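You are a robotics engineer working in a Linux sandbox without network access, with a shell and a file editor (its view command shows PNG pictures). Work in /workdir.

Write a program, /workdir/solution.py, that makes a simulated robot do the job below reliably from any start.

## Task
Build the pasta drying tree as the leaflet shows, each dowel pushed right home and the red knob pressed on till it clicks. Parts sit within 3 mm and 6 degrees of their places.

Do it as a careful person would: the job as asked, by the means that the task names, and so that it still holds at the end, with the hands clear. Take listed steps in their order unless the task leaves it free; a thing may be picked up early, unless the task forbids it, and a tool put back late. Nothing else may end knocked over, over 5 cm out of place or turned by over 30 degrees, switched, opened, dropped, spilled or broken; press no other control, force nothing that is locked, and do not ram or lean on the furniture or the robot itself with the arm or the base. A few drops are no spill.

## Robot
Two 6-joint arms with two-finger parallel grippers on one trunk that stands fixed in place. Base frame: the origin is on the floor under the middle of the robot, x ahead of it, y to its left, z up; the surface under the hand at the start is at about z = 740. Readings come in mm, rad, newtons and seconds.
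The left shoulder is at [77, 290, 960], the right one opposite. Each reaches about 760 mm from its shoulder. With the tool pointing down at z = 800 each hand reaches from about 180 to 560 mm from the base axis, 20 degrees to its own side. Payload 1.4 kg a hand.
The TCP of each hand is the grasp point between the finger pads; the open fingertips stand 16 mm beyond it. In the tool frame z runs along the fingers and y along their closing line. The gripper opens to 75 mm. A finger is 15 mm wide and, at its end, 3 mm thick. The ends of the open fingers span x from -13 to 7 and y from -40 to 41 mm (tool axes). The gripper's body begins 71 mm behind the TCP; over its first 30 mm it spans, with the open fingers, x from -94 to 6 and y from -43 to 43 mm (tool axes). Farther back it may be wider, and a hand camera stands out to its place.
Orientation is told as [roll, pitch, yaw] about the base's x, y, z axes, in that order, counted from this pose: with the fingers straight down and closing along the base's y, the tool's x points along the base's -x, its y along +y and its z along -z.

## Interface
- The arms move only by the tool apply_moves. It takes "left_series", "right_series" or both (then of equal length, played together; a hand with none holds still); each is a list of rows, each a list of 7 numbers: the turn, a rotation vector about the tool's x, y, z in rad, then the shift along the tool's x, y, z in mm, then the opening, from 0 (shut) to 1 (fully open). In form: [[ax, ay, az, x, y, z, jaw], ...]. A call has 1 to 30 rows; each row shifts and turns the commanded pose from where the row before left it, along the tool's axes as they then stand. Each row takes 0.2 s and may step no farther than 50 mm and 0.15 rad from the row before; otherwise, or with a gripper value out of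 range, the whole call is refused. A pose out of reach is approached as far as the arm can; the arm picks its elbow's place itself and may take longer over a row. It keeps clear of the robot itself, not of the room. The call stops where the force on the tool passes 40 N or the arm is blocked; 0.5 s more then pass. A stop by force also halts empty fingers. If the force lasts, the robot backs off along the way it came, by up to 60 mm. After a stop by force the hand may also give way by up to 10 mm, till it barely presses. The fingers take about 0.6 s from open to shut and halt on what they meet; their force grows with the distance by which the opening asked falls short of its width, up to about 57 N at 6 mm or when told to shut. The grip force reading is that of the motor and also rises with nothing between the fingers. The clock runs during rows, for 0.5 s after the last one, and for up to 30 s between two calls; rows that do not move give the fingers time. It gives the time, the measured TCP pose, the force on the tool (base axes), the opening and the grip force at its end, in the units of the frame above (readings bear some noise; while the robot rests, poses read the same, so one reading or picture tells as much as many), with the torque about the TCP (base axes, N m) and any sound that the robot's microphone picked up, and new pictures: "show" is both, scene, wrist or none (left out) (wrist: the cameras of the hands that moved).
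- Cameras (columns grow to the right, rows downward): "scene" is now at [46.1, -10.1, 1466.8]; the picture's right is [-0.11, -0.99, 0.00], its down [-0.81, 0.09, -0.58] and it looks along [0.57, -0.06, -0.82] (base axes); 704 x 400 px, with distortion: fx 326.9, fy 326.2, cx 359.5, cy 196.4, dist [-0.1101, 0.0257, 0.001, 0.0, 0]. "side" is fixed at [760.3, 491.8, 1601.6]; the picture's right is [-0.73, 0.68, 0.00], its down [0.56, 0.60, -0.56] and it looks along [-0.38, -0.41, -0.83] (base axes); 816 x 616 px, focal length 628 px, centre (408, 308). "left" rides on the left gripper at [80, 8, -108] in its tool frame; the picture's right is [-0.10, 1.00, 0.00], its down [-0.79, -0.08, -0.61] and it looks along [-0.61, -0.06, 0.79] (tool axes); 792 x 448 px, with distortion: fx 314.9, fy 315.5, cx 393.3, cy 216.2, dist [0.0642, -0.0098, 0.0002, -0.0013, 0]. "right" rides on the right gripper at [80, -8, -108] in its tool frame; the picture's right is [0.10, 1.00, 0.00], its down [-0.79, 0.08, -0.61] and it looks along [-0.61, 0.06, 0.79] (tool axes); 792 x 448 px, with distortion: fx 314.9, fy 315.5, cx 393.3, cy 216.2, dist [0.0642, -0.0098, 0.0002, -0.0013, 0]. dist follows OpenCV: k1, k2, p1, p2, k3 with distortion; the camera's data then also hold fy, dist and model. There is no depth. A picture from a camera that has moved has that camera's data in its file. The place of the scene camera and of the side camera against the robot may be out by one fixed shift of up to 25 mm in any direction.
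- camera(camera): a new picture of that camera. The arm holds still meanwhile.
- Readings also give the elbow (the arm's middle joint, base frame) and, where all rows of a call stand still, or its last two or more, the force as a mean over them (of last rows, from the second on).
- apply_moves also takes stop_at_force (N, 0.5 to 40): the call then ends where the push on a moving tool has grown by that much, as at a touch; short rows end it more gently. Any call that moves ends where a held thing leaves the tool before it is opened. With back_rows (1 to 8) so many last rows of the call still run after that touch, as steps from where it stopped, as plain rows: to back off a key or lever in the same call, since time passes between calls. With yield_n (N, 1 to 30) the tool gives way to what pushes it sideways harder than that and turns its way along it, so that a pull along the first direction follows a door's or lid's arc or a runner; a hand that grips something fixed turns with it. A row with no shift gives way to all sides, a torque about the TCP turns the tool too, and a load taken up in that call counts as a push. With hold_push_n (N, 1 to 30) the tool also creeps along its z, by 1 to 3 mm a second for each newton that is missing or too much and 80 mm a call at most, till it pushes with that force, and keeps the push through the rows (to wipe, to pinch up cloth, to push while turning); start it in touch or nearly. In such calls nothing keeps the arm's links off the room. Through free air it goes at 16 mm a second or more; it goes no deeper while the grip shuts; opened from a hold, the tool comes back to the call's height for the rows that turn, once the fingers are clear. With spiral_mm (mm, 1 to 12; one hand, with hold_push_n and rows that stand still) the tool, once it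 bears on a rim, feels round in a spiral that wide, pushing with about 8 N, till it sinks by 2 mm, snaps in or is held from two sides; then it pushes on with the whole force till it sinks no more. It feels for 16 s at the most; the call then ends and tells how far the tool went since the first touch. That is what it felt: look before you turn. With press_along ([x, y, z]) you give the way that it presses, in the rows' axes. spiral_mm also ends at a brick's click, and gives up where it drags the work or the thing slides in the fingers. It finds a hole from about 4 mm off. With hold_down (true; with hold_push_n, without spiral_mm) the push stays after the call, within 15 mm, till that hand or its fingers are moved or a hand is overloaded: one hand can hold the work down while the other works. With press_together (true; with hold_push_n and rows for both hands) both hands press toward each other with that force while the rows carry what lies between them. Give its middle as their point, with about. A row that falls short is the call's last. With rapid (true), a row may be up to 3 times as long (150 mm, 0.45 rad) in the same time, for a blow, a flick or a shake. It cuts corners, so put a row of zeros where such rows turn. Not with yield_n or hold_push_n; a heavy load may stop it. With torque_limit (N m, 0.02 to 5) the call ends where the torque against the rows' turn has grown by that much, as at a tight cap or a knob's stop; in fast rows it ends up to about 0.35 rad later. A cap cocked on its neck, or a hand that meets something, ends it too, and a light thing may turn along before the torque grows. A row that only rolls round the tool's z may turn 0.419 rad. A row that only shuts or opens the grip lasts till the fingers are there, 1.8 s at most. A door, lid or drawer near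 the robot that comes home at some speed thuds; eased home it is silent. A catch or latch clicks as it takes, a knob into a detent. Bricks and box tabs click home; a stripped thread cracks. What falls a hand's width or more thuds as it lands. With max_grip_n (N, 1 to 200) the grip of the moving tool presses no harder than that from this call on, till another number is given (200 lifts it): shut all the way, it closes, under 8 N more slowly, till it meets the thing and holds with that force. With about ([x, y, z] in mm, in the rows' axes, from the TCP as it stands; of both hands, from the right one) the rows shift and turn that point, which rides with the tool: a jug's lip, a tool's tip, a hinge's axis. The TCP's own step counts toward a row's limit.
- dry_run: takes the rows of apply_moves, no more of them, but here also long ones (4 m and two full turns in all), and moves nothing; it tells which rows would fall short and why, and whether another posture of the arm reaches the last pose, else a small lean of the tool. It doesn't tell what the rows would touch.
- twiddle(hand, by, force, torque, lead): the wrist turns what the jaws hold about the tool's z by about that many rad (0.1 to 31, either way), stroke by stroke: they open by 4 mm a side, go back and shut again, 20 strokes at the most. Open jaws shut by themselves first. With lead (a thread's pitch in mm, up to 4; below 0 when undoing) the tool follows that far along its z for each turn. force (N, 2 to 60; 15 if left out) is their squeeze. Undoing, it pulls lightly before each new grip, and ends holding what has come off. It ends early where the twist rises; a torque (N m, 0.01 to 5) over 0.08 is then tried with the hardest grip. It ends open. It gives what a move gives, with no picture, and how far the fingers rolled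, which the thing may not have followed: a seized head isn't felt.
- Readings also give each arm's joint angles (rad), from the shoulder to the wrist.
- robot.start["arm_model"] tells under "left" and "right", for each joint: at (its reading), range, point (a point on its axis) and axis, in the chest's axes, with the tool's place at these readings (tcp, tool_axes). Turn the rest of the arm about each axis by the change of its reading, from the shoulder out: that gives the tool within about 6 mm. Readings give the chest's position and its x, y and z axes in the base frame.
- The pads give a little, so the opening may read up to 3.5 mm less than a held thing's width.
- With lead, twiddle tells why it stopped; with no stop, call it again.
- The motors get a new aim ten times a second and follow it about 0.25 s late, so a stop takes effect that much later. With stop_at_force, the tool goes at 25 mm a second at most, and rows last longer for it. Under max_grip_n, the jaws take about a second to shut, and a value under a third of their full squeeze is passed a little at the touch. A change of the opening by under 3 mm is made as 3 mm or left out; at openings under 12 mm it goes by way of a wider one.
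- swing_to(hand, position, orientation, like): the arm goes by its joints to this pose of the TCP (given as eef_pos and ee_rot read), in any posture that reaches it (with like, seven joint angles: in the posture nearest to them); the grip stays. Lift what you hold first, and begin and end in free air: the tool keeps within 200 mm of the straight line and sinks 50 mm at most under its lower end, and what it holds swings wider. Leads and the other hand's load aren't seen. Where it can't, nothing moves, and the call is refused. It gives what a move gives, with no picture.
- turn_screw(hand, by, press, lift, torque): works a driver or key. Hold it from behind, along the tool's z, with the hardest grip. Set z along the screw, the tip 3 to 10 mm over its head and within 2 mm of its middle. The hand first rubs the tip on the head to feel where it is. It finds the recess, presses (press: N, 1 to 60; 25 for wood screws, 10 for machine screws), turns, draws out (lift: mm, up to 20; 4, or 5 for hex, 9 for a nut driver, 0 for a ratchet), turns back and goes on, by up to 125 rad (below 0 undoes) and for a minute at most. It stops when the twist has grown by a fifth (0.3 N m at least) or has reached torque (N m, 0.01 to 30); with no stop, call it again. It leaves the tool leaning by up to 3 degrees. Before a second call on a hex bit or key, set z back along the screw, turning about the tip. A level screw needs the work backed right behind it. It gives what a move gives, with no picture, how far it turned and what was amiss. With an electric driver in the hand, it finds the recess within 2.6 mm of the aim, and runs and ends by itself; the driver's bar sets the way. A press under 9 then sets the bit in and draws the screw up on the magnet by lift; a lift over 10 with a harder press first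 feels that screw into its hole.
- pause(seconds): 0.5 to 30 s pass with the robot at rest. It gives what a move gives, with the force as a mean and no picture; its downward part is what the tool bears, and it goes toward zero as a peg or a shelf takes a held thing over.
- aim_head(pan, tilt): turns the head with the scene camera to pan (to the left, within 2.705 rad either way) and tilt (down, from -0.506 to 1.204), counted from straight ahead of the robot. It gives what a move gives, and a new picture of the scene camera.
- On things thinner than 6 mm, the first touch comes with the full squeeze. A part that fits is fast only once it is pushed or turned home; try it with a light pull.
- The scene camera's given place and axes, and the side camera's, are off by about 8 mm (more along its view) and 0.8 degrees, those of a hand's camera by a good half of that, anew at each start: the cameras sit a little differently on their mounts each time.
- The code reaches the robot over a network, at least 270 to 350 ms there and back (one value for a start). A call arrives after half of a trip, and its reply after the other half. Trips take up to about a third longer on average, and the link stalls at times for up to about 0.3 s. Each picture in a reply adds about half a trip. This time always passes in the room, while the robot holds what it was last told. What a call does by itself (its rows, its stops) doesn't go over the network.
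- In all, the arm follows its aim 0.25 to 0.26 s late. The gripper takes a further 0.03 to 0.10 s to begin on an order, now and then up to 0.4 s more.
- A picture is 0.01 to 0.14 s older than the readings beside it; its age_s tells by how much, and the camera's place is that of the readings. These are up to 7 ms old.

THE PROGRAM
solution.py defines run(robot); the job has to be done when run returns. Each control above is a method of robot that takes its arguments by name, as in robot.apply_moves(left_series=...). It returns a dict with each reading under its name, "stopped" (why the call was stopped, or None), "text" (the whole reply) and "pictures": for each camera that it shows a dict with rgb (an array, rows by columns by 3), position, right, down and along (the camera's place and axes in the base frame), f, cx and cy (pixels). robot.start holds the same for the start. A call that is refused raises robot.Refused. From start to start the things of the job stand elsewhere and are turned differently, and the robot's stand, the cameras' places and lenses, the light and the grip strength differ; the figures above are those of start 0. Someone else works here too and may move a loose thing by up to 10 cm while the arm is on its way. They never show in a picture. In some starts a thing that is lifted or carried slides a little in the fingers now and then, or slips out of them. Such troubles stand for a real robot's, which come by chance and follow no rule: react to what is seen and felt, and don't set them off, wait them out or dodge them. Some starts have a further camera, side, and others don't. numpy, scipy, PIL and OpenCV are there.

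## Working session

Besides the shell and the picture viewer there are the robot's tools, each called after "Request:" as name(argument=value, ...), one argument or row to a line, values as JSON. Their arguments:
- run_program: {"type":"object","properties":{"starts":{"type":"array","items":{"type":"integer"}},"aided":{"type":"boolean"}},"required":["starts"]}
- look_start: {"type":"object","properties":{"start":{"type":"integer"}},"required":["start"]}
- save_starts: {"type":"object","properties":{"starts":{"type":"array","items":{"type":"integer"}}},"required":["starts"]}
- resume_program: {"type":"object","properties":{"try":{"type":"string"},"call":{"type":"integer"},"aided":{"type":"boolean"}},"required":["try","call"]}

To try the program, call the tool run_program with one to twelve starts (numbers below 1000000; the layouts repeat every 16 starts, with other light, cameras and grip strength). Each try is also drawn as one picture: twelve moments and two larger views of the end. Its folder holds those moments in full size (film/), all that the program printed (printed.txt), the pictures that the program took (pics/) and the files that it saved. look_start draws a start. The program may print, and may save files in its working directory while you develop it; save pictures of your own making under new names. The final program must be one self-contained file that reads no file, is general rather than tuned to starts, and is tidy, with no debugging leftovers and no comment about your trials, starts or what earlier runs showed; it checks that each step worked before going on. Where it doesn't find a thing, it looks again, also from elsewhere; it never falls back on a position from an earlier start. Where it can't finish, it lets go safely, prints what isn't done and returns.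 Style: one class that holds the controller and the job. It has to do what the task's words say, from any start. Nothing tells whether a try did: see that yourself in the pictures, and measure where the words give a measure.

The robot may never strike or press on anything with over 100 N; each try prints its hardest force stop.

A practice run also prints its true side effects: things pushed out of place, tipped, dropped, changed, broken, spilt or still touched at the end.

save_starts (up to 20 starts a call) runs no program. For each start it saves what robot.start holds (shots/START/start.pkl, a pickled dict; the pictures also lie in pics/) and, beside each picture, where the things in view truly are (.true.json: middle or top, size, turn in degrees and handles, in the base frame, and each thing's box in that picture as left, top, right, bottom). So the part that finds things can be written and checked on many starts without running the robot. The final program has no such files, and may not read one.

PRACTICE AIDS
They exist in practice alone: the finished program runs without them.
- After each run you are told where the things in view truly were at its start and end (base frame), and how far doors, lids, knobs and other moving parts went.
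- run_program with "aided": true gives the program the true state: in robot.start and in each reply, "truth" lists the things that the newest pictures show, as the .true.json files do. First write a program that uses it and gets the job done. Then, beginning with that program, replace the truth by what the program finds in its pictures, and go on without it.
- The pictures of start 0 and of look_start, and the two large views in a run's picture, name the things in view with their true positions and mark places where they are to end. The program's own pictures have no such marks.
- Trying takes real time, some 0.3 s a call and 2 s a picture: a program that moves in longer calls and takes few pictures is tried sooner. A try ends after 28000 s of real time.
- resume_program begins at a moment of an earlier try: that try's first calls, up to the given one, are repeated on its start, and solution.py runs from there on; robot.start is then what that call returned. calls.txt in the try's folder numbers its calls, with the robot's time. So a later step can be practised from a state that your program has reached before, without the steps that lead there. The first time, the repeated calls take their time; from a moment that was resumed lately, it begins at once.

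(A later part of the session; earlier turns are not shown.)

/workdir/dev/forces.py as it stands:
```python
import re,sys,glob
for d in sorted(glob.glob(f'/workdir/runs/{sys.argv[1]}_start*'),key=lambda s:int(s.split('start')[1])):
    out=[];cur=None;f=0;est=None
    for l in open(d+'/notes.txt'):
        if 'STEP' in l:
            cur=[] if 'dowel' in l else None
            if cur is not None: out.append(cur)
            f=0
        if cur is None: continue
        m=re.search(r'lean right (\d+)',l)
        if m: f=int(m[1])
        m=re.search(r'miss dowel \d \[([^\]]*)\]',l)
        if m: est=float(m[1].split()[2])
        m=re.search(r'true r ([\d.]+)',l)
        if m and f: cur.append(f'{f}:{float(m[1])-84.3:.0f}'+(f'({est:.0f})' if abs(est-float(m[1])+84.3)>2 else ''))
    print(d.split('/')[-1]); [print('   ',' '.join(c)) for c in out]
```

View /tmp/m.png

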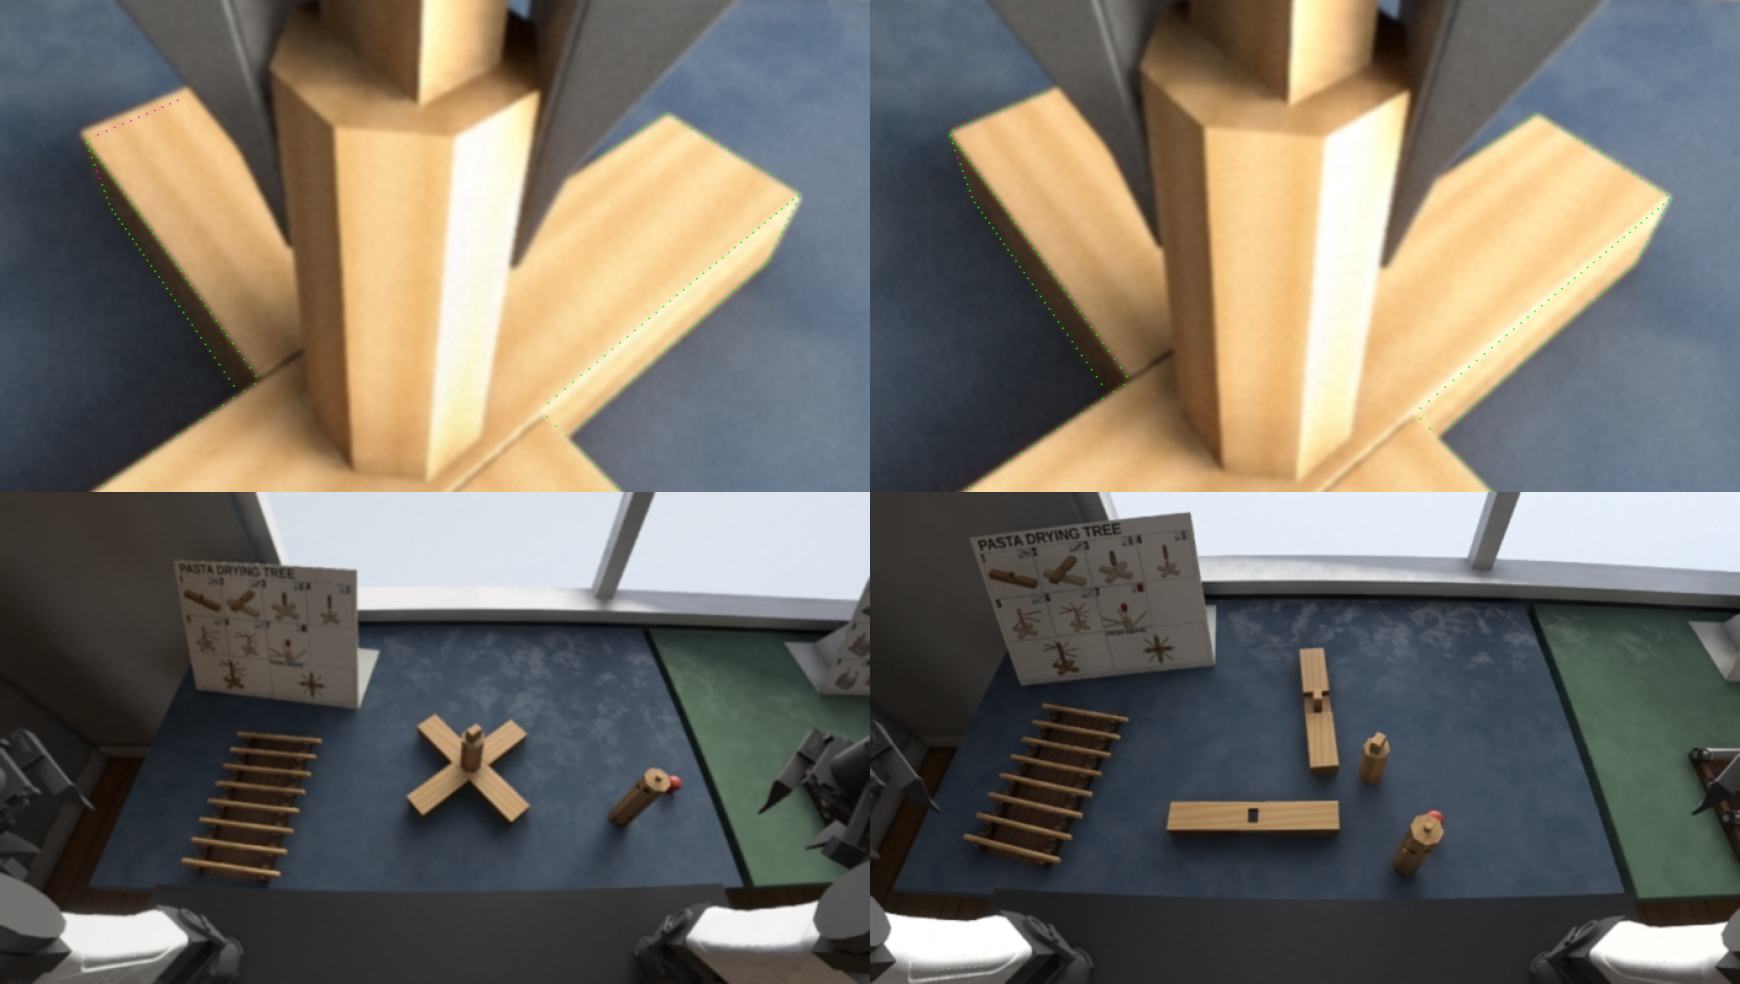

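```bash
cd /workdir/runs; awk '/STEP dowel 7/,0' 036_start25/notes.txt | grep -v "refit" | cut -c1-175 | head -60; echo =====; awk '/STEP dowel 6/,0' 036_start3/notes.txt | grep -E "GRIP|lean|true|FAIL|TEXT|gap|SLID|STEP" | cut -c1-150 | head -50
```

```text
[813 1465s] STEP dowel 7
[813 1465s] CHECKPOINT dowel 7
[818 1478s] see r d1=88 d4=93 d5=100 d7=100 d8=82 drilled=96  0.3s
[818 1478s] GRIP drilled right p60 [  3.  -3. 146.] cost 0.5
[822 1490s] see r d6=100 d8=100 drilled=98  0.3s
[824 1493s] see r d6=100 d8=100 drilled=99  0.3s
[827 1498s] miss right hand [-0.4  0.2  0.4] [ 0.  -0.2  0.1]
[828 1499s] gap 39.8
[829 1499s] see r d6=100 d8=100 drilled=100  0.7s
[831 1505s] see l d1=94 d4=89  0.6s
[831 1505s] GRIP dowel 4 left p50@129 cost 7.5
[833 1511s] see l d1=94 d4=74  0.2s
[835 1513s] see l d1=99 d4=83  0.2s
[837 1517s] miss left hand [ 0.4 -0.  -0.3] [ 0.   0.1 -0.1]
[838 1518s] gap 8.5
[841 1522s] see l d1=90  0.2s
[846 1534s] see lr cross=100 d2=100 d3=93 d6=100 d7=99 d8=87 drilled=95 foot=100 knob=98 plain=90  1.5s
[846 1534s] miss dowel 4 [ 1.8  2.5 66.7] [0.7 0.7 0.7]
[849 1538s] see lr d2=100 d3=24 d6=100 d7=99 d8=100 drilled=92 foot=100 knob=97 plain=89 MISSED d3 1.2s
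[849 1538s] miss dowel 4 [ 2.7 -1.3 -0.3] [-0.1  0.   0.1]
[852 1542s] see lr d2=98 d3=23 d6=100 d7=96 d8=88 drilled=93 foot=100 knob=97 plain=89 MISSED d3 1.1s
[852 1542s] miss dowel 4 [ 1.  -1.1  1.1] [-0.2 -0.2 -0. ]
[855 1546s] see lr d2=99 d3=23 d6=100 d7=98 d8=76 drilled=92 foot=100 knob=96 plain=87 MISSED d3 1.2s
[855 1546s] miss dowel 4 [ 1.  -2.2  1. ] [-0.2 -0.1  0.2]
[858 1550s] see lr d2=98 d3=23 d6=100 d7=100 d8=87 drilled=92 foot=100 knob=97 plain=89 MISSED d3 1.1s
[858 1550s] miss dowel 4 [ 1.2 -1.3  1.2] [-0.2 -0.1  0.1]
[861 1554s] see lr d2=99 d3=28 d6=100 d7=99 d8=85 drilled=92 foot=100 knob=96 plain=87 MISSED d3 1.1s
[861 1554s] miss dowel 4 [0.1 0.5 0. ] [0.3 0.  0.2]
[861 1554s] miss dowel 4 [ 1.2  0.5 36. ] [0.3 0.  0.2]
[864 1559s] see lr d2=100 d3=23 d6=98 d7=98 d8=93 drilled=93 foot=100 knob=100 plain=87 MISSED d3 1.4s
[864 1559s] miss dowel 4 [-0.8  0.5 25.6] [0.5 0.3 0.4]
[864 1559s] true r 109.6 tilt 3 post [406.0, -65.0, 954.0] 0
[865 1564s] lean right 8 felt -8 err 0.12 left 8 felt -11 err 0.13
[867 1564s] see lr cross=100 d2=100 d3=67 d6=100 d7=98 d8=84 drilled=93 foot=100 knob=97 plain=89  0.8s
[867 1564s] SLID dowel 4 [ 6.2 -2.4  1.1] [-1.1 -2.8 -0.4] 0.24
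[867 1564s] miss dowel 4 [ 0.1  0.8 24.5] [ 0.9 -1.3  0.2]
[867 1564s] true r 107.7 tilt 4 post [407.0, -66.0, 954.0] 0
[868 1570s] lean right 11 felt -11 err 0.16 left 11 felt -12 err 0.17
[870 1570s] see lr cross=100 d2=100 d3=55 d6=100 d7=98 d8=91 drilled=98 foot=100 knob=97 plain=91  0.9s
[870 1570s] miss dowel 4 [-0.1 -0.5 24.3] [ 1.  -1.9  0.4]
[870 1570s] true r 106.7 tilt 5 post [407.0, -66.0, 954.0] 0
[871 1573s] lean right 14 felt -15 err 0.20 left 14 felt -15 err 0.21
[873 1573s] see lr cross=100 d2=100 d3=88 d6=100 d7=99 d8=84 drilled=98 foot=100 knob=97 plain=91  0.9s
[873 1573s] miss dowel 4 [-0.1 -0.9 24.2] [ 0.7 -2.4  0.6]
[873 1573s] true r 105.8 tilt 5 post [407.0, -66.0, 954.0] 0
[874 1577s] lean right 17 felt -18 err 0.25 left 17 felt -17 err 0.25
[876 1577s] see lr d2=100 d3=95 d6=100 d7=100 d8=86 drilled=97 foot=100 knob=97 plain=92  0.9s
[876 1577s] miss dowel 4 [ 0.3  0.1 23.6] [ 0.5 -2.4  0.5]
[876 1577s] true r 105.5 tilt 5 post [407.0, -66.0, 954.0] 0
[877 1580s] lean right 20 felt -19 err 0.29 left 20 felt -19 err 0.24
[879 1580s] see lr d2=100 d3=99 d6=100 d7=100 d8=84 drilled=97 foot=100 knob=97 plain=96  0.9s
[879 1580s] SLID dowel 4 [-18.1  -1.4   2.1] [-0.4  8.4  0.2] 0.95
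[879 1580s] miss dowel 4 [-0.5 -1.6 14.3] [-3.1  2.2 -0.8]
[879 1580s] true r 97.1 tilt 8 post [407.0, -66.0, 954.0] 0
[880 1586s] lean right 20 felt -20 err 0.29 left 20 felt -22 err 0.27
[882 1586s] see lr d2=100 d3=100 d6=98 d7=97 d8=91 drilled=96 foot=100 knob=96 plain=97  0.7s
[882 1586s] SLID dowel 4 [4.5 1.4 1.6] [ 0.3 -2.   0.7] 0.06
[882 1586s] miss dowel 4 [-0.6  0.4 13.3] [-1.2  2.1  0.5]
[882 1586s] true r 95.6 tilt 8 post [407.0, -66.0, 954.0] 0
[883 1592s] lean right 23 felt -21 err 0.33 left 23 felt -22 err 0.29
=====
[548 947s] STEP dowel 6
[553 960s] GRIP drilled right p68 [ -0.  -5. 130.] cost 0.4
[563 981s] gap 39.8
[566 988s] GRIP dowel 7 left p15@126 cost 11.8
[576 1006s] gap 8.8
[603 1049s] true r 108.4 tilt 88 post [419.0, -42.0, 954.0] 0
[604 1053s] lean right 8 felt -7 err 0.11 left 8 felt -10 err 0.16
[606 1053s] true r 107.2 tilt 88 post [420.0, -43.0, 954.0] 0
[607 1057s] lean right 11 felt -11 err 0.16 left 11 felt -12 err 0.24
[609 1057s] true r 107.4 tilt 88 post [421.0, -44.0, 954.0] 1
[610 1060s] lean right 14 felt -13 err 0.19 left 14 felt -14 err 0.30
[612 1060s] true r 105.3 tilt 88 post [421.0, -44.0, 954.0] 1
[613 1064s] lean right 17 felt -15 err 0.23 left 17 felt -16 err 0.32
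[615 1064s] SLID dowel 7 [-5.9 -0.1  0.4] [-0.1  3.1 -0.7] 0.86
[615 1064s] true r 97.3 tilt 87 post [420.0, -44.0, 954.0] 1
[616 1071s] lean right 17 felt -17 err 0.24 left 17 felt -17 err 0.32
[618 1071s] true r 88.6 tilt 87 post [420.0, -43.0, 954.0] 1
[619 1074s] lean right 17 felt -16 err 0.24 left 17 felt -17 err 0.31
[621 1074s] true r 88.3 tilt 87 post [420.0, -44.0, 954.0] 1
[622 1077s] lean right 20 felt -19 err 0.28 left 20 felt -21 err 0.35
[624 1077s] true r 84.2 tilt 87 post [420.0, -44.0, 954.0] 1
[625 1081s] lean right 26 felt -23 err 0.34 left 26 felt -24 err 0.41
[630 1088s] true r 83.2 tilt 87 post [420.0, -43.0, 954.0] 1
[630 1088s] STEP dowel 7
[635 1102s] GRIP drilled right p60 [  3.  -3. 146.] cost 0.5
[646 1128s] gap 39.8
[649 1135s] GRIP dowel 8 left p10@126 cost 14.0
[656 1150s] gap 8.0
[671 1177s] true r 106.9 tilt 86 post [421.0, -36.0, 954.0] 0
[672 1182s] lean right 8 felt -8 err 0.10 left 8 felt -10 err 0.14
[674 1182s] true r 106.0 tilt 86 post [421.0, -38.0, 954.0] 0
[675 1186s] lean right 11 felt -9 err 0.16 left 11 felt -9 err 0.17
[677 1186s] true r 93.7 tilt 86 post [421.0, -38.0, 954.0] 0
[678 1190s] TEXT ['stopped in row 4 (left hand): the held thing left the tool; the commanded pose is now the measured one']
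[678 1190s] FAIL dowel 7 RuntimeError('stopped in row 4 (left hand): the held thing left the tool; the commanded pose is now the measured one') send:1
[698 1274s] GRIP dowel 4 left p50@179 cost 7.5
[711 1311s] FAIL dowel 7 RuntimeError('the fingers missed the dowel') take_hold:1379 < take_hold:1927 < pick_up:1408 < put_aside:1465 < clear_site:171
[725 1354s] GRIP dowel 4 left p20@127 cost 6.4
[732 1368s] TEXT ['the left forearm leant on something, up to 13 N', 'stops so far: 1', 'stopped in row 2 (left hand): the arm was blocked (forearm on
[732 1368s] FAIL dowel 7 RuntimeError('stopped in row 2 (left hand): the arm was blocked (forearm on something outside); the commanded pose is now the
[740 1396s] FAIL dowel 7 RuntimeError('no hand reaches the dowel') tow:1492 < tow:1890 < put_aside:1464 < clear_site:1713 < add_dowel:1684
[745 1425s] TEXT ['the left forearm leant on something, up to 11 N', 'stops so far: 2', 'stopped in row 11 (left hand): the arm was blocked (forearm o
[745 1425s] FAIL dowel 7 RuntimeError('stopped in row 11 (left hand): the arm was blocked (forearm on something outside); the commanded pose is now th
[752 1452s] FAIL dowel 7 RuntimeError('the dowel is not where it was') inspect:1280 < make_sure:1289 < put_aside:1452 < clear_site:1713 < add_dowel:16
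```

```bash
cd /workdir/dev; python3 forces.py 036
```

```text
036_start3
    8:2 8:-0 19:0
    8:3 8:0 19:-1
    8:22 11:12 11:2 11:1 14:0 20:-1
    8:24 11:22 14:23 17:21 20:14 20:11 23:8 26:3 29:-0 33:-0
    8:23 11:23 14:19 17:7 17:4 20:2 23:0 29:0
    8:23 11:23 14:21 17:13 17:4 17:4 20:-0 26:-1
    8:22 11:9
036_start4
036_start12
    8:1 8:-0 19:-0
    8:1 8:0 19:-1
    8:2 8:-0 19:0
    8:-0 8:0 11:-1 14:0 17:0 20:0 23:0 26:0 29:-1(2) 32:-1(2) 33:-1(1)
    8:-0 8:-1 19:-1
    8:19 11:10 11:0 11:-1 19:-1
    8:20 11:14(16) 11:10 14:-0 14:-0 17:-0 20:-0 23:-0 26:-0 29:-0 32:-0 33:-0
    8:21(24) 11:21 14:18 17:8 17:-0 20:-0
036_start15
036_start16
    8:1 8:-0 19:0
    8:1 19:-0
    8:2 8:-0 19:-0
    8:-1 19:-1
    8:2 8:-0 19:-0
    8:4 8:-0 19:-0
    8:22 11:22 14:21 17:14(16) 17:9 17:5 20:-1 23:-1
    8:22 11:21(24) 14:21(23) 17:20(22) 20:15 20:10(12) 23:4 23:3(5) 26:3 29:2(-2) 32:1 8:2 11:1 14:1 17:1 20:-0 26:-1
036_start17
    
036_start18
    8:23 11:22 14:22 17:17 17:9 17:4 17:4 20:0 26:-1(-5)
    8:22 11:23 14:20 17:14 17:7 17:1 20:0 26:0(-3)
    8:23 11:22 14:20 17:11 17:2 17:1 20:0 26:0
    8:20 8:17 11:11 11:6 11:4 14:-0 20:-0
    8:23 11:22 14:21 17:15 17:7 17:2 17:2 20:-0 26:-0
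    8:23 11:22 14:19 17:10 17:-1 20:-0(-3)
    8:21 11:17 11:11 11:7 14:3 17:0 20:-1 26:-0
    8:19 11:8 11:-0 19:-0
036_start21
    8:23 11:22 14:20 17:12 17:2 17:1 20:-0 26:-0
    8:24 11:23 14:20 17:14 17:5 17:0 23:-1
    8:23 11:22 14:11 14:6 17:5 20:-1 23:-0
    8:22 11:17 14:5 14:-1 19:-1
    8:22 11:15 11:10 11:6 14:1 17:-1 23:0
    8:23 11:21 14:19 17:11 17:1 17:-0 23:-1
    8:22 11:19(21) 14:8 14:0 14:-1 17:-1 20:-1 26:-0
    8:22(24) 11:20(23) 14:18 17:7(10) 17:-1(2) 17:-1(2) 20:-1 23:-1(2) 26:-1(2) 29:-1 32:-1(1) 33:-1
036_start22
    8:5 8:-0 19:0
    8:3 8:0 19:-1
    8:-0 19:-1
    8:4 8:-0 19:-0
    8:0 19:0
    8:3 8:-1 19:-0
    8:2 8:0 19:-1(1)
    8:1 19:-1
036_start25
    8:2 8:0 19:0
    8:4 8:-1 19:-0
    8:3 8:-1 19:-0
    8:0 8:0 19:1
    8:3 8:-1 19:-0
    8:21 11:12 11:6 11:3 14:-0 20:0
    8:23 11:22 14:22(24) 17:21(24) 20:13 20:11 23:12 26:12 29:10 32:8 8:10(13) 11:9(13) 14:9(13) 17:8(13) 20:7(10) 23:2(6) 26:1(4) 29:-0(3) 32:-0(2) 33:-1(1)
    8:3 8:-0 19:-1
036_start26
    8:3 8:0 19:-0
    8:3 8:0 19:-0
    8:1 8:0 19:0
    8:4 8:-0 19:0
    8:-0 19:-0
    8:2 8:-1(1) 19:-0
    8:22 11:22 14:20(22) 17:19 20:10 20:1 20:0 23:1 29:1
    8:22 11:19 14:13 14:7 14:5 17:-0 23:-0
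036_start30
    8:22 11:22 14:19 17:7 17:0 20:0
    8:3 8:0 19:-1
    8:2 8:-0 19:0
    8:4 8:-1 19:0
    8:1 19:-0
    8:1 8:-0 19:-0(2) 19:-1
    8:3 8:0 19:0
    8:24 11:23 14:22 17:22 20:11 20:2 20:2 23:-0 29:1
```

```bash
cd /workdir/dev; wc -l src/*; ls; ls /workdir
```

```text
   98 src/10_geometry.py
  100 src/20_robot.py
  206 src/30_shapes.py
  148 src/40_pictures.py
  312 src/50_filter.py
  153 src/55_survey.py
  204 src/60_motion.py
   93 src/70_steps.py
  200 src/75_carry.py
  176 src/80_join.py
  116 src/85_job.py
    3 src/90_run.py
 1809 total
armdraw.py
base.py
build.sh
cal.pkl
cal2.pkl
cal3.py
debug.py
dims.py
dry.py
dry2.py
dry3.py
dry4.py
dry5.py
dry6.py
ed.py
fake.py
fake2.py
fake3.py
fin.py
fingerfit.py
fingerfit2.py
fitlib.py
fk.sh
forces.py
hist.py
hook.py
kin.py
last.sh
lay.py
main.py
mem.py
mem2.py
mon.sh
mon.txt
mont.py
mounts.pkl
multi.py
off.py
pair.py
replay.py
rs.sh
script.py
script_dowel.py
script_mount.py
script_push.py
script_run.py
slid.pkl
slid.py
slid1.py
slid2.py
src
src_v1
src_v2
survey_test.py
t.py
t2.py
t3.py
t4.py
verd.pkl
verd.py
verd2.py
vis.py
zoom.py
dev
pics
runs
shots
solution.py
start0
```

```bash
cd /workdir/dev; cat src/10_geometry* src/20_robot* src/30_shapes*
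```

```text
"""Builds the pasta drying tree with two soft arms.

One Kalman filter holds the places of the parts together with the errors of the arms and cameras, and is
fed with the edges that the cameras see. Lengths are in mm, angles in rad, poses are 4 x 4 matrices.
"""

import re
from functools import partial
from types import SimpleNamespace as Box

import cv2
import numpy as np
from scipy.spatial import ConvexHull
from scipy.spatial.transform import Rotation

# ---------------------------------------------------------------------------------------------- poses

X, Y, Z = np.eye(3)
DEGREE = np.pi / 180


def length(vectors):
    return np.linalg.norm(vectors, axis=-1)


def unit(vectors):
    return vectors / np.maximum(length(vectors), 1e-12)[..., None]


def frame(at=(0, 0, 0), axes=np.eye(3)):
    """A pose, or a stack of poses, from its origin and its axes (as columns)."""
    pose = np.zeros(np.broadcast_shapes(np.shape(at)[:-1], np.shape(axes)[:-2]) + (4, 4))
    pose[..., :3, :3], pose[..., :3, 3], pose[..., 3, 3] = axes, at, 1
    return pose


def shift(x=0.0, y=0.0, z=0.0):
    return frame(np.stack(np.broadcast_arrays(x, y, z), -1))


def spin(axis, angle):
    vectors = np.multiply.outer(angle, axis)
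    return frame(axes=Rotation.from_rotvec(vectors.reshape(-1, 3)).as_matrix().reshape(vectors.shape + (3,)))


def twist(six):
    return frame(six[:3], cv2.Rodrigues(np.array(six[3:], float))[0])


def twist_of(pose):
    return np.r_[pose[:3, 3], Rotation.from_matrix(pose[:3, :3]).as_rotvec()]


def inverse(pose):
    back = np.swapaxes(pose[..., :3, :3], -1, -2)
    return frame(-(back @ pose[..., :3, 3:])[..., 0], back)


def carry(pose, points):
    moved = np.atleast_2d(points) @ np.swapaxes(pose[..., :3, :3], -1, -2) + pose[..., None, :3, 3]
    return moved[..., 0, :] if np.ndim(points) == 1 else moved


def adjoint(pose):
    """Turns a small motion along a pose's own axes into one along its parent's."""
    axes = pose[:3, :3]
    return np.block([[axes, np.cross(pose[:3, 3], axes.T).T], [np.zeros((3, 3)), axes]])


def glide(start, end, shares):
    """Poses on the straight way between two poses."""
    step = twist_of(inverse(start) @ end)
    return np.array([start @ twist(step * share) for share in shares])


def heading(vector):
    return np.arctan2(vector[..., 1], vector[..., 0])


def wrapped(angle, period=2 * np.pi):
    return (angle + period / 2) % period - period / 2


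def mesh(*ranges):
    """All combinations of the given values, one flat array for each."""
    return [values.ravel() for values in np.meshgrid(*ranges, indexing='ij')]


def spread(shifts, degrees):
    """The covariance of a pose from its standard deviations."""
    return np.diag(np.r_[np.broadcast_to(shifts, 3), np.broadcast_to(degrees, 3) * DEGREE] ** 2)


def hand_down(pitch=0.0, yaw=0.0):
    """The hand's attitude with the fingers down, then tipped forward by pitch and turned by yaw."""
    return spin(Z, yaw) @ spin(Y, np.pi - np.asarray(pitch))


# ---------------------------------------------------------------------------------------------- the robot

HANDS = ('left', 'right')
OTHER = {'left': 'right', 'right': 'left'}
SHOULDER = {'left': np.array([60.0, 300.0, 960.0]), 'right': np.array([60.0, -300.0, 960.0])}
HIP, UPPER_ARM, FOREARM, CRANK, WRIST = 20.0, 264.0, 252.3, 0.2402, 74.0
WRIST_TO_TCP = np.array([44.0, 0.0, 166.3])
JOINT_LOW = np.array([-2.3, -1.45, 0.5, -1.5, -1.3, -2.0])
JOINT_HIGH = np.array([2.3, 2.0, 2.9, 1.5, 1.3, 2.0])
JOINT_STIFFNESS = np.array([80.0, 80.0, 80.0, 10.0, 10.0, 10.0]) * 1000   # N mm per rad
JOINT_FRICTION = np.array([2.5, 3.5, 3.5, 3.0, 3.0, 3.0]) / 1000          # rad by which a joint trails its aim
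JOINT_LEVER = np.array([450.0, 450.0, 350.0, 250.0, 200.0, 150.0])        # mm of travel per rad, roughly
FULL_GAP = 75.0
ARM_GUARD = 26.0                                                          # the robot keeps its arms this far apart
PARK = {'left': shift(200, 480, 1000) @ hand_down(0.2, 0.9), 'right': shift(200, -480, 1000) @ hand_down(0.2, -0.9)}
ROBOT_PLATE = (shift(-38, 0, 845), np.array([200.0, 430.0, 35.0]))
ARM_FOOT = np.array([62.0, 62.0, 60.0])
ROBOT_MAST = (shift(-20, 0, 1200), np.array([70.0, 70.0, 340.0]))

# The left finger in the tool frame, with y counted from the pad: cross sections, and the edges that its camera sees.
FINGER_SECTIONS = ([(6.3, -0.9, 17), (6.3, 2.3, 17), (-3, -0.6, 17), (-3, 2.3, 17)],
                   [(6.3, 0.9, -13), (6.3, 7.5, -13), (-30, 0.8, -13), (-30, 7.5, -13)],
                   [(6.4, 3.7, -62), (6.4, 24, -52), (6.4, 24, -62), (-75, 3.7, -62), (-75, 24, -62)])
FINGER_EDGES = (((6.3, -0.69, 13.8), (6.38, 2.81, -45.3)), ((-6.2, -0.37, 12.6), (-36.8, 1.23, -20.9)),
                ((6.1, 2.86, 13.1), (6.19, 7.0, -10.1)), ((6.22, 8.32, -14.9), (6.53, 22.8, -50.0)))
# Balls (x, y, z, radius) that fill one finger, and the rest of the hand with its camera.
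FINGER_BALLS = np.array([(2, 1, 12.5, 4.5), (-1, 2, 3, 8), (-3, 4, -12, 10), (-20, 4, -13, 9), (-7, 8, -33, 14),
                         (-35, 8, -35, 14), (-10, 12, -52, 16), (-40, 12, -54, 16)], float)
HAND_BALLS = np.array([(x, y, -86, 27) for x in (-70, -44, -18) for y in (-32, 0, 32)]
                      + [(-44, 0, -128, 38), (-44, 0, -166, 42), (82, 0, -115, 25), (35, 0, -118, 22)], float)
# Balls that fill the upper arm, the forearm and the wrist with its motor, each in the frame of its link.
LINK_BALLS = (np.array([(0, 0, 106, 45), (0, 0, 185, 45)], float),
              np.array([(0, 0, 0, 55), (0, 0, 63, 48), (0, 0, 126, 42), (0, 0, 189, 40)], float),
              np.array([(0, 0, 0, 45), (-62, 0, 48, 36), (-62, 0, 74, 38)], float))


def arm_at(hand, joints):
    """The tool's pose, and a point on and the direction of each joint's axis, for one or many postures."""
    swing, shoulder, elbow, nod, wag, roll = np.moveaxis(joints, -1, 0)
    links = [frame(SHOULDER[hand]) @ spin(Z, swing)]
    links.append(links[-1] @ shift(x=HIP) @ spin(Y, shoulder))
    links.append(links[-1] @ shift(z=UPPER_ARM) @ spin(Y, elbow - CRANK))
    links.append(links[-1] @ shift(z=FOREARM) @ spin(Y, nod + CRANK))
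    links.append(links[-1] @ shift(z=WRIST) @ spin(X, wag))
    links.append(links[-1] @ spin(Z, roll))
    return Box(tool=links[-1] @ frame(WRIST_TO_TCP), links=links, points=np.stack([link[..., :3, 3] for link in links], -2),
               axes=np.stack([link[..., :3, k] for link, k in zip(links, (2, 1, 1, 1, 0, 2))], -2))


def joints_at(hand, tool):
    """The elbow-up posture for one or many tool poses; a pose beyond reach gives a stretched elbow."""
    wrist = carry(tool, -WRIST_TO_TCP) - SHOULDER[hand]
    swing = heading(wrist)
    axes = spin(Z, -swing) @ tool
    pitch = np.arctan2(axes[..., 0, 2], axes[..., 2, 2]) % (2 * np.pi)
    out = length(wrist[..., :2]) - HIP - WRIST * np.sin(pitch)
    up = wrist[..., 2] - WRIST * np.cos(pitch)
    bend = np.arccos(np.clip((out ** 2 + up ** 2 - UPPER_ARM ** 2 - FOREARM ** 2) / (2 * UPPER_ARM * FOREARM), -1, 1))
    shoulder = np.arctan2(out, up) - np.arctan2(FOREARM * np.sin(bend), UPPER_ARM + FOREARM * np.cos(bend))
    return np.stack([swing, shoulder, bend + CRANK, pitch - shoulder - bend - CRANK,
                     -np.arcsin(np.clip(axes[..., 1, 2], -1, 1)), np.arctan2(axes[..., 1, 0], axes[..., 1, 1])], -1)


def leeway(joints):
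    """The least distance of any joint from its limit; below 0 the posture is out of reach."""
    return np.minimum(joints - JOINT_LOW, JOINT_HIGH - joints).min(-1)


def strain(joints):
    """A cost that prefers postures with a straight wrist and room to spare."""
    return 0.6 * joints[..., 4] ** 2 + 0.25 * joints[..., 5] ** 2 + 12 * np.clip(0.2 - leeway(joints), 0, None)


def place_balls(pose, balls):
    centres = carry(pose, balls[:, :3])
    return np.concatenate([centres, np.broadcast_to(balls[:, 3:], centres.shape[:-1] + (1,))], -1)


def finger_balls(gap):
    return np.vstack([(FINGER_BALLS + (0, gap / 2, 0, 0)) * (1, side, 1, 1) for side in (-1, 1)])


def hand_balls(tool, gap):
    return place_balls(tool, np.vstack([finger_balls(gap), HAND_BALLS]))


def link_balls(arm):
    return np.concatenate([place_balls(link, balls) for link, balls in zip(arm.links[1:], LINK_BALLS)], -2)


def gap_to_box(balls, pose, half):
    beyond = np.abs((balls[..., :3] - pose[:3, 3]) @ pose[:3, :3]) - half
    return (length(np.maximum(beyond, 0)) + np.minimum(beyond.max(-1), 0) - balls[..., 3]).min(-1)


def gap_to_balls(balls, others):
    square = (balls[..., :3] ** 2).sum(-1)[..., None] + (others[:, :3] ** 2).sum(-1) - 2 * balls[..., :3] @ others[:, :3].T
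    return (np.sqrt(np.maximum(square, 0)) - balls[..., 3:] - others[:, 3]).min((-1, -2))


# ---------------------------------------------------------------------------------------------- the parts

def slab(x0, x1, y0, y1, z0, z1):
    return np.column_stack(mesh((x0, x1), (y0, y1), (z0, z1))).astype(float)


def tenon(z0, z1):
    return np.vstack([slab(-12, 12, -8, 8, z0, z1 - 2), slab(-10, 10, -6, 6, z1, z1)])


def lathe(profile, sides):
    angles = (np.arange(sides) + 0.5) * 2 * np.pi / sides
    return np.vstack([np.c_[r * np.cos(angles), r * np.sin(angles), np.full(sides, z)] for r, z in profile])


def octagon(height):
    radius = 20 / np.cos(np.pi / 8)
    return lathe([(radius, 0), (radius, height)], 8)


def planes_of(corners):
    return np.unique(np.round(ConvexHull(corners).equations, 5), axis=0)


def within(solids, points):
    inside = [(points @ planes[:, :3].T + planes[:, 3]).max(1) < 0 for planes in solids]
    return np.any([np.zeros(len(points), bool)] + inside, 0)


def edge_rows(corners, step):
    """Samples along the edges of a convex piece: point, tangent, and the normals of the two faces."""
    corners = np.unique(np.round(corners, 6), axis=0)
    hull, rows = ConvexHull(corners), []
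    for face, neighbours in enumerate(hull.neighbors):
        for corner, other in enumerate(neighbours):
            first, second = hull.equations[[face, other], :3]
            if other > face and first @ second < 0.9999:
                a, b = corners[np.delete(hull.simplices[face], corner)]
                count = max(1, round(length(b - a) / step))
                rows += [(a + (b - a) * (k + 0.5) / count, unit(b - a), first, second) for k in range(count)]
    return np.array(rows)


def mark_rows(points, tangents, normal):
    """Samples of a line that is drawn on a face."""
    return np.stack(np.broadcast_arrays(points, unit(tangents), normal, normal), 1)


def shape(pieces, step=3.0, marks=()):
    """A body of convex pieces: its solids, and samples of all edges but the seams between the pieces."""
    solids, kept = [planes_of(piece) for piece in pieces], list(marks)
    for k, piece in enumerate(pieces):
        rows, others = edge_rows(piece, step), solids[:k] + solids[k + 1:]
        keep = ~within(others, rows[:, 0] + 0.02 * (rows[:, 2] + rows[:, 3]))
        for near, far in ((2, 3), (3, 2)):
            normal = rows[:, near].copy()
            onward = rows[:, 0] + 0.05 * unit(rows[:, far] - normal * np.sum(normal * rows[:, far], 1, keepdims=True))
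            below, above = within(others, onward - 0.02 * normal), within(others, onward + 0.02 * normal)
            keep &= above | ~below
            rows[below & above, far] = normal[below & above]
        kept.append(rows[keep])
    points, tangents, first, second = np.swapaxes(np.concatenate(kept), 0, 1)
    bend = np.sum(first * second, 1)
    return Box(solids=solids, points=points, tangents=tangents, first=first, second=second,
               smooth=(bend > 0.8) & (bend < 0.9999), sunk=1.7 * within(solids, points + 0.1 * unit(first + second)))


def kind(label, pieces, bulk, step=3.0, marks=(), pits=(), twins=frame()[None], tracked=True, lean=0.0):
    """A kind of thing.

    bulk: boxes round it, the main one first. pits: the mouths of its dark holes. twins: turns that leave it as it is.
    """
    boxes = [(frame((corners.max(0) + corners.min(0)) / 2), np.ptp(corners, axis=0) / 2) for corners in bulk]
    balls = []
    for pose, half in boxes:
        radius = half.min()
        places = mesh(*[np.linspace(radius - h, h - radius, int(np.ceil(min(h / radius, 12)))) for h in half])
        balls += [(*centre, radius) for centre in np.column_stack(places) + pose[:3, 3]]
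    boxes = [(spin(Y, lean) @ pose, half) for pose, half in boxes]
    pieces = [carry(spin(Y, lean), piece) for piece in pieces]
    return Box(label=label, fine=shape(pieces, step, marks), rough=shape(bulk[:1], max(step, boxes[0][1].max() / 7)),
               boxes=boxes, balls=np.array(balls), middle=boxes[0][0][:3, 3], pits=pits, twins=twins, tracked=tracked,
               pitch=np.clip(np.median(boxes[0][1]) / 3, 4, 12))


def rim_of(mouth):
    """The dark rim of a countersunk hole."""
    angles = np.arange(16) * np.pi / 8
    ring = np.c_[np.cos(angles), np.sin(angles), 0 * angles] @ mouth[:3, :3].T
    return mark_rows(carry(mouth, -Z) + 5.3 * ring, np.cross(mouth[:3, 2], ring), mouth[:3, 2])


def gripper_solids(gap):
    pieces = [slab(62, 102, -20, 20, -140, -90), slab(-80, -8, -36, 36, -210, -120), slab(-94, 6.4, -50, 50, -120, -61)]
    for side in (-1, 1):
        pieces += [(np.array(a + b) + (0, gap / 2, 0)) * (1, side, 1) for a, b in zip(FINGER_SECTIONS, FINGER_SECTIONS[1:])]
    return [planes_of(piece) for piece in pieces]


def finger_marks(gap):
    rows = []
    for side in (-1, 1):
        for ends in FINGER_EDGES:
            a, b = (np.array(ends) + (0, gap / 2, 0)) * (1, side, 1)
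            rows.append(mark_rows(np.linspace(a, b, 16), b - a, X))
    return shape([], marks=rows)


# Each part has its origin at the middle of the end that goes on first, and is pushed home against its z.
TABLE = 740.0
BAR_HEIGHT, PLAIN_HEIGHT, DRILLED_HEIGHT, KNOB_CENTRE = 30.0, 95.0, 165.0, 21.5
DOWEL_LENGTH, HOLE_DEPTH, RACK_HEIGHT = 190.0, 30.0, 21.0
FLIP = spin(Z, np.pi)
SPINS = spin(Z, np.arange(0, 360, 15) * DEGREE)
LAID = spin(Y, np.pi / 2) @ spin(Z, np.pi)   # takes z to x, and x up
MOUTHS = np.array([spin(Z, (k - 2) * np.pi / 4) @ shift(20, 0, 45 + 15 * k) @ LAID for k in range(8)])
DOWEL_SEATS = MOUTHS @ shift(z=-HOLE_DEPTH)
KNOB_PROFILE = [(15.5 * np.cos(a), KNOB_CENTRE + 15.5 * np.sin(a)) for a in np.arange(-45, 90, 15) * DEGREE]

FOOT = kind('foot bar', [slab(-140, -25.3, -25, 25, 0, 30), slab(25.3, 140, -25, 25, 0, 30),
                         slab(-25.3, 25.3, -25, 25, 0, 15), tenon(15, 56)],
            [slab(-140, 140, -25, 25, 0, 30), slab(-12, 12, -8, 8, 30, 56)])
CROSS = kind('cross bar', [carry(turn, piece) for turn in (frame(), FLIP) for piece in (
                 slab(-25, 25, 25.4, 140, 0, 30),
                 np.vstack([slab(-25, 25, 8.25, 25.4, 15, 29), slab(-25, 25, 9.25, 25.4, 30, 30)]),
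                 np.vstack([slab(12.3, 25, -9.25, 9.25, 15, 29), slab(13.3, 25, -9.25, 9.25, 30, 30)]))],
             [slab(-25, 25, -140, 140, 0, 30)], pits=[shift(z=30)])
PLAIN = kind('plain post', [octagon(PLAIN_HEIGHT), tenon(PLAIN_HEIGHT, 121)],
             [slab(-19, 19, -19, 19, 0, 102), slab(-12, 12, -8, 8, 102, 121)], 2.0)
DRILLED = kind('drilled post', [octagon(DRILLED_HEIGHT), lathe([(5, DRILLED_HEIGHT), (5, 176), (4, 177)], 24)],
               [slab(-19, 19, -19, 19, 0, DRILLED_HEIGHT), slab(-5, 5, -5, 5, DRILLED_HEIGHT, 177)], 2.0,
               [rim_of(mouth) for mouth in MOUTHS], MOUTHS)
DOWEL = kind('dowel', [lathe([(3.5, 0), (5, 1.5), (5, DOWEL_LENGTH - 1.5), (3.5, DOWEL_LENGTH)], 24)],
             [slab(-4.5, 4.5, -4.5, 4.5, 0, DOWEL_LENGTH)],
             twins=np.vstack([SPINS, shift(z=DOWEL_LENGTH) @ spin(X, np.pi) @ SPINS]))
KNOB = kind('knob', [lathe(KNOB_PROFILE, 32), lathe([(12.5, 0), (12.5, 11)], 32)], [slab(-13, 13, -13, 13, 4, 35)], twins=SPINS)
RACK = kind('dowel rest', [slab(-72, 72, -154, 154, 0, 6)], [slab(-72, 72, -154, 154, 0, 7), slab(-75, -57, -154, 154, 7, 25),
                                                           slab(57, 75, -154, 154, 7, 25)], 20.0, tracked=False)
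LEAFLET = kind('leaflet', [slab(0, 4, -220, 220, 0, 310)], [slab(0, 40, -230, 230, 0, 315)], 20.0,
               tracked=False, lean=28 * DEGREE)
LINK_SOLIDS = [[planes_of(box)] for box in 2 * [slab(-50, 50, -50, 50, -40, 300)] + [slab(-92, 40, -38, 38, -40, 108)]]
POSTS = ('plain', 'drilled')
DOWELS = [f'dowel {k + 1}' for k in range(8)]
KINDS = {'foot': FOOT, 'cross': CROSS, 'drilled': DRILLED, 'plain': PLAIN, 'knob': KNOB,
         **dict.fromkeys(DOWELS, DOWEL), 'rack': RACK, 'leaflet': LEAFLET}
# The ways in which a part may rest on the table, each with the turns (degrees) at which it is looked for.
STANCES = {'foot': [(frame(), np.arange(0, 180, 4))], 'cross': [(frame(), np.arange(0, 180, 4))],
           'drilled': [(frame(), np.arange(0, 90, 30))], 'plain': [(frame(), np.arange(0, 90, 30))],
           'knob': [(frame(), np.arange(0, 90, 30))], **dict.fromkeys(DOWELS, [(shift(z=5) @ LAID, np.arange(0, 180, 3))])}
ON_RACK = [(shift(z=RACK_HEIGHT) @ LAID, np.arange(0, 180, 3))]
STAND_OFF, LIFT = 55.0, 40.0


def grips(points, pitches, yaws, widths, costs, base=frame()):
    """Poses of the hand on a part: the pads at each point, the hand tipped and turned by so many degrees."""
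    poses = base @ frame(points) @ hand_down(pitches * DEGREE, yaws * DEGREE) @ shift(z=-5)
    return Box(poses=poses, widths=widths + 0 * costs, costs=costs, opening=min(FULL_GAP, np.max(widths) + 24))


def foot_grips():
    pitches, yaws = mesh(np.arange(-26, 56, 8), np.arange(0, 360, 90))
    return grips((0, 0, 46), pitches, yaws, np.where(yaws % 180, 24, 16), (pitches / 45) ** 2 + 0.2 * (yaws % 180 > 0))


def cross_grips():
    places, pitches, yaws = mesh((-115, -85, -60, -46, 46, 60, 85, 115), np.arange(-30, 51, 10), (90, 270))
    return grips(np.c_[0 * places, places, 0 * places + 18], pitches, yaws, 50, (places / 55) ** 2 + (pitches / 45) ** 2)


def post_grips(height):
    depths, pitches, yaws = mesh((16, 32, 48), np.arange(-32, 66, 8), np.arange(0, 360, 45))
    return grips(np.outer(height - depths, Z), pitches, yaws, 40, ((pitches - 15) / 40) ** 2 + np.abs(depths - 32) / 60)


def knob_grips():
    pitches = np.arange(-40, 61, 5)
    return grips((0, 0, KNOB_CENTRE), pitches, 0, 31, ((pitches - 20) / 40) ** 2)


def dowel_grips():
    places, heights, pitches = mesh((115, 125, 135, 175), (2, 9), np.arange(10, 51, 5))
    costs = ((pitches - 50) / 40) ** 2 + ((places - 135) / 40) ** 2 + 3.0 * (heights > 2)
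    return grips(np.c_[places, 0 * places, heights], pitches, 180, 10, costs, inverse(LAID))


def steadying_grips(holes):
    """Grips on the drilled post level with one of these holes, from behind it and to one side."""
    holes, rises, pitches = mesh(holes, (0, 8), np.arange(36, 69, 8))
    costs = ((pitches - 68) / 30) ** 2 + 0.3 * (rises == 0)
    return grips(np.outer(MOUTHS[holes, 2, 3] + rises, Z), pitches, heading(MOUTHS[holes, :3, 2]) / DEGREE - 45, 40, costs)


GRIPS = {'foot': foot_grips(), 'cross': cross_grips(), 'plain': post_grips(PLAIN_HEIGHT), 'drilled': post_grips(DRILLED_HEIGHT),
         'knob': knob_grips(), **dict.fromkeys(DOWELS, dowel_grips())}

# How the parts join: on what, in which of these seats, how deep, how close and how much too high to aim,
# the least force of the last push, and how much they wobble afterwards.
HALF_TURNS = np.array([frame(), FLIP])
JOINS = {'cross': Box(base='foot', seats=HALF_TURNS, depth=41.0, play=1.2, high=0.0, firm=8.0, wobble=0.3),
         'plain': Box(base='foot', seats=shift(z=BAR_HEIGHT) @ HALF_TURNS, depth=26.0, play=1.1, high=0.0, firm=8.0, wobble=1.0),
         'drilled': Box(base='plain', seats=shift(z=PLAIN_HEIGHT) @ HALF_TURNS, depth=22.0, play=1.1, high=0.0, firm=8.0, wobble=1.0),
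         'knob': Box(base='drilled', seats=shift(z=DRILLED_HEIGHT) @ SPINS, depth=12.0, play=0.8, high=0.0, firm=8.0, wobble=0.3)}
DOWEL_JOINS = [Box(base='drilled', seats=seat @ SPINS, depth=HOLE_DEPTH, play=0.9, high=1.2, firm=19.0, wobble=0.4)
               for seat in DOWEL_SEATS]
```

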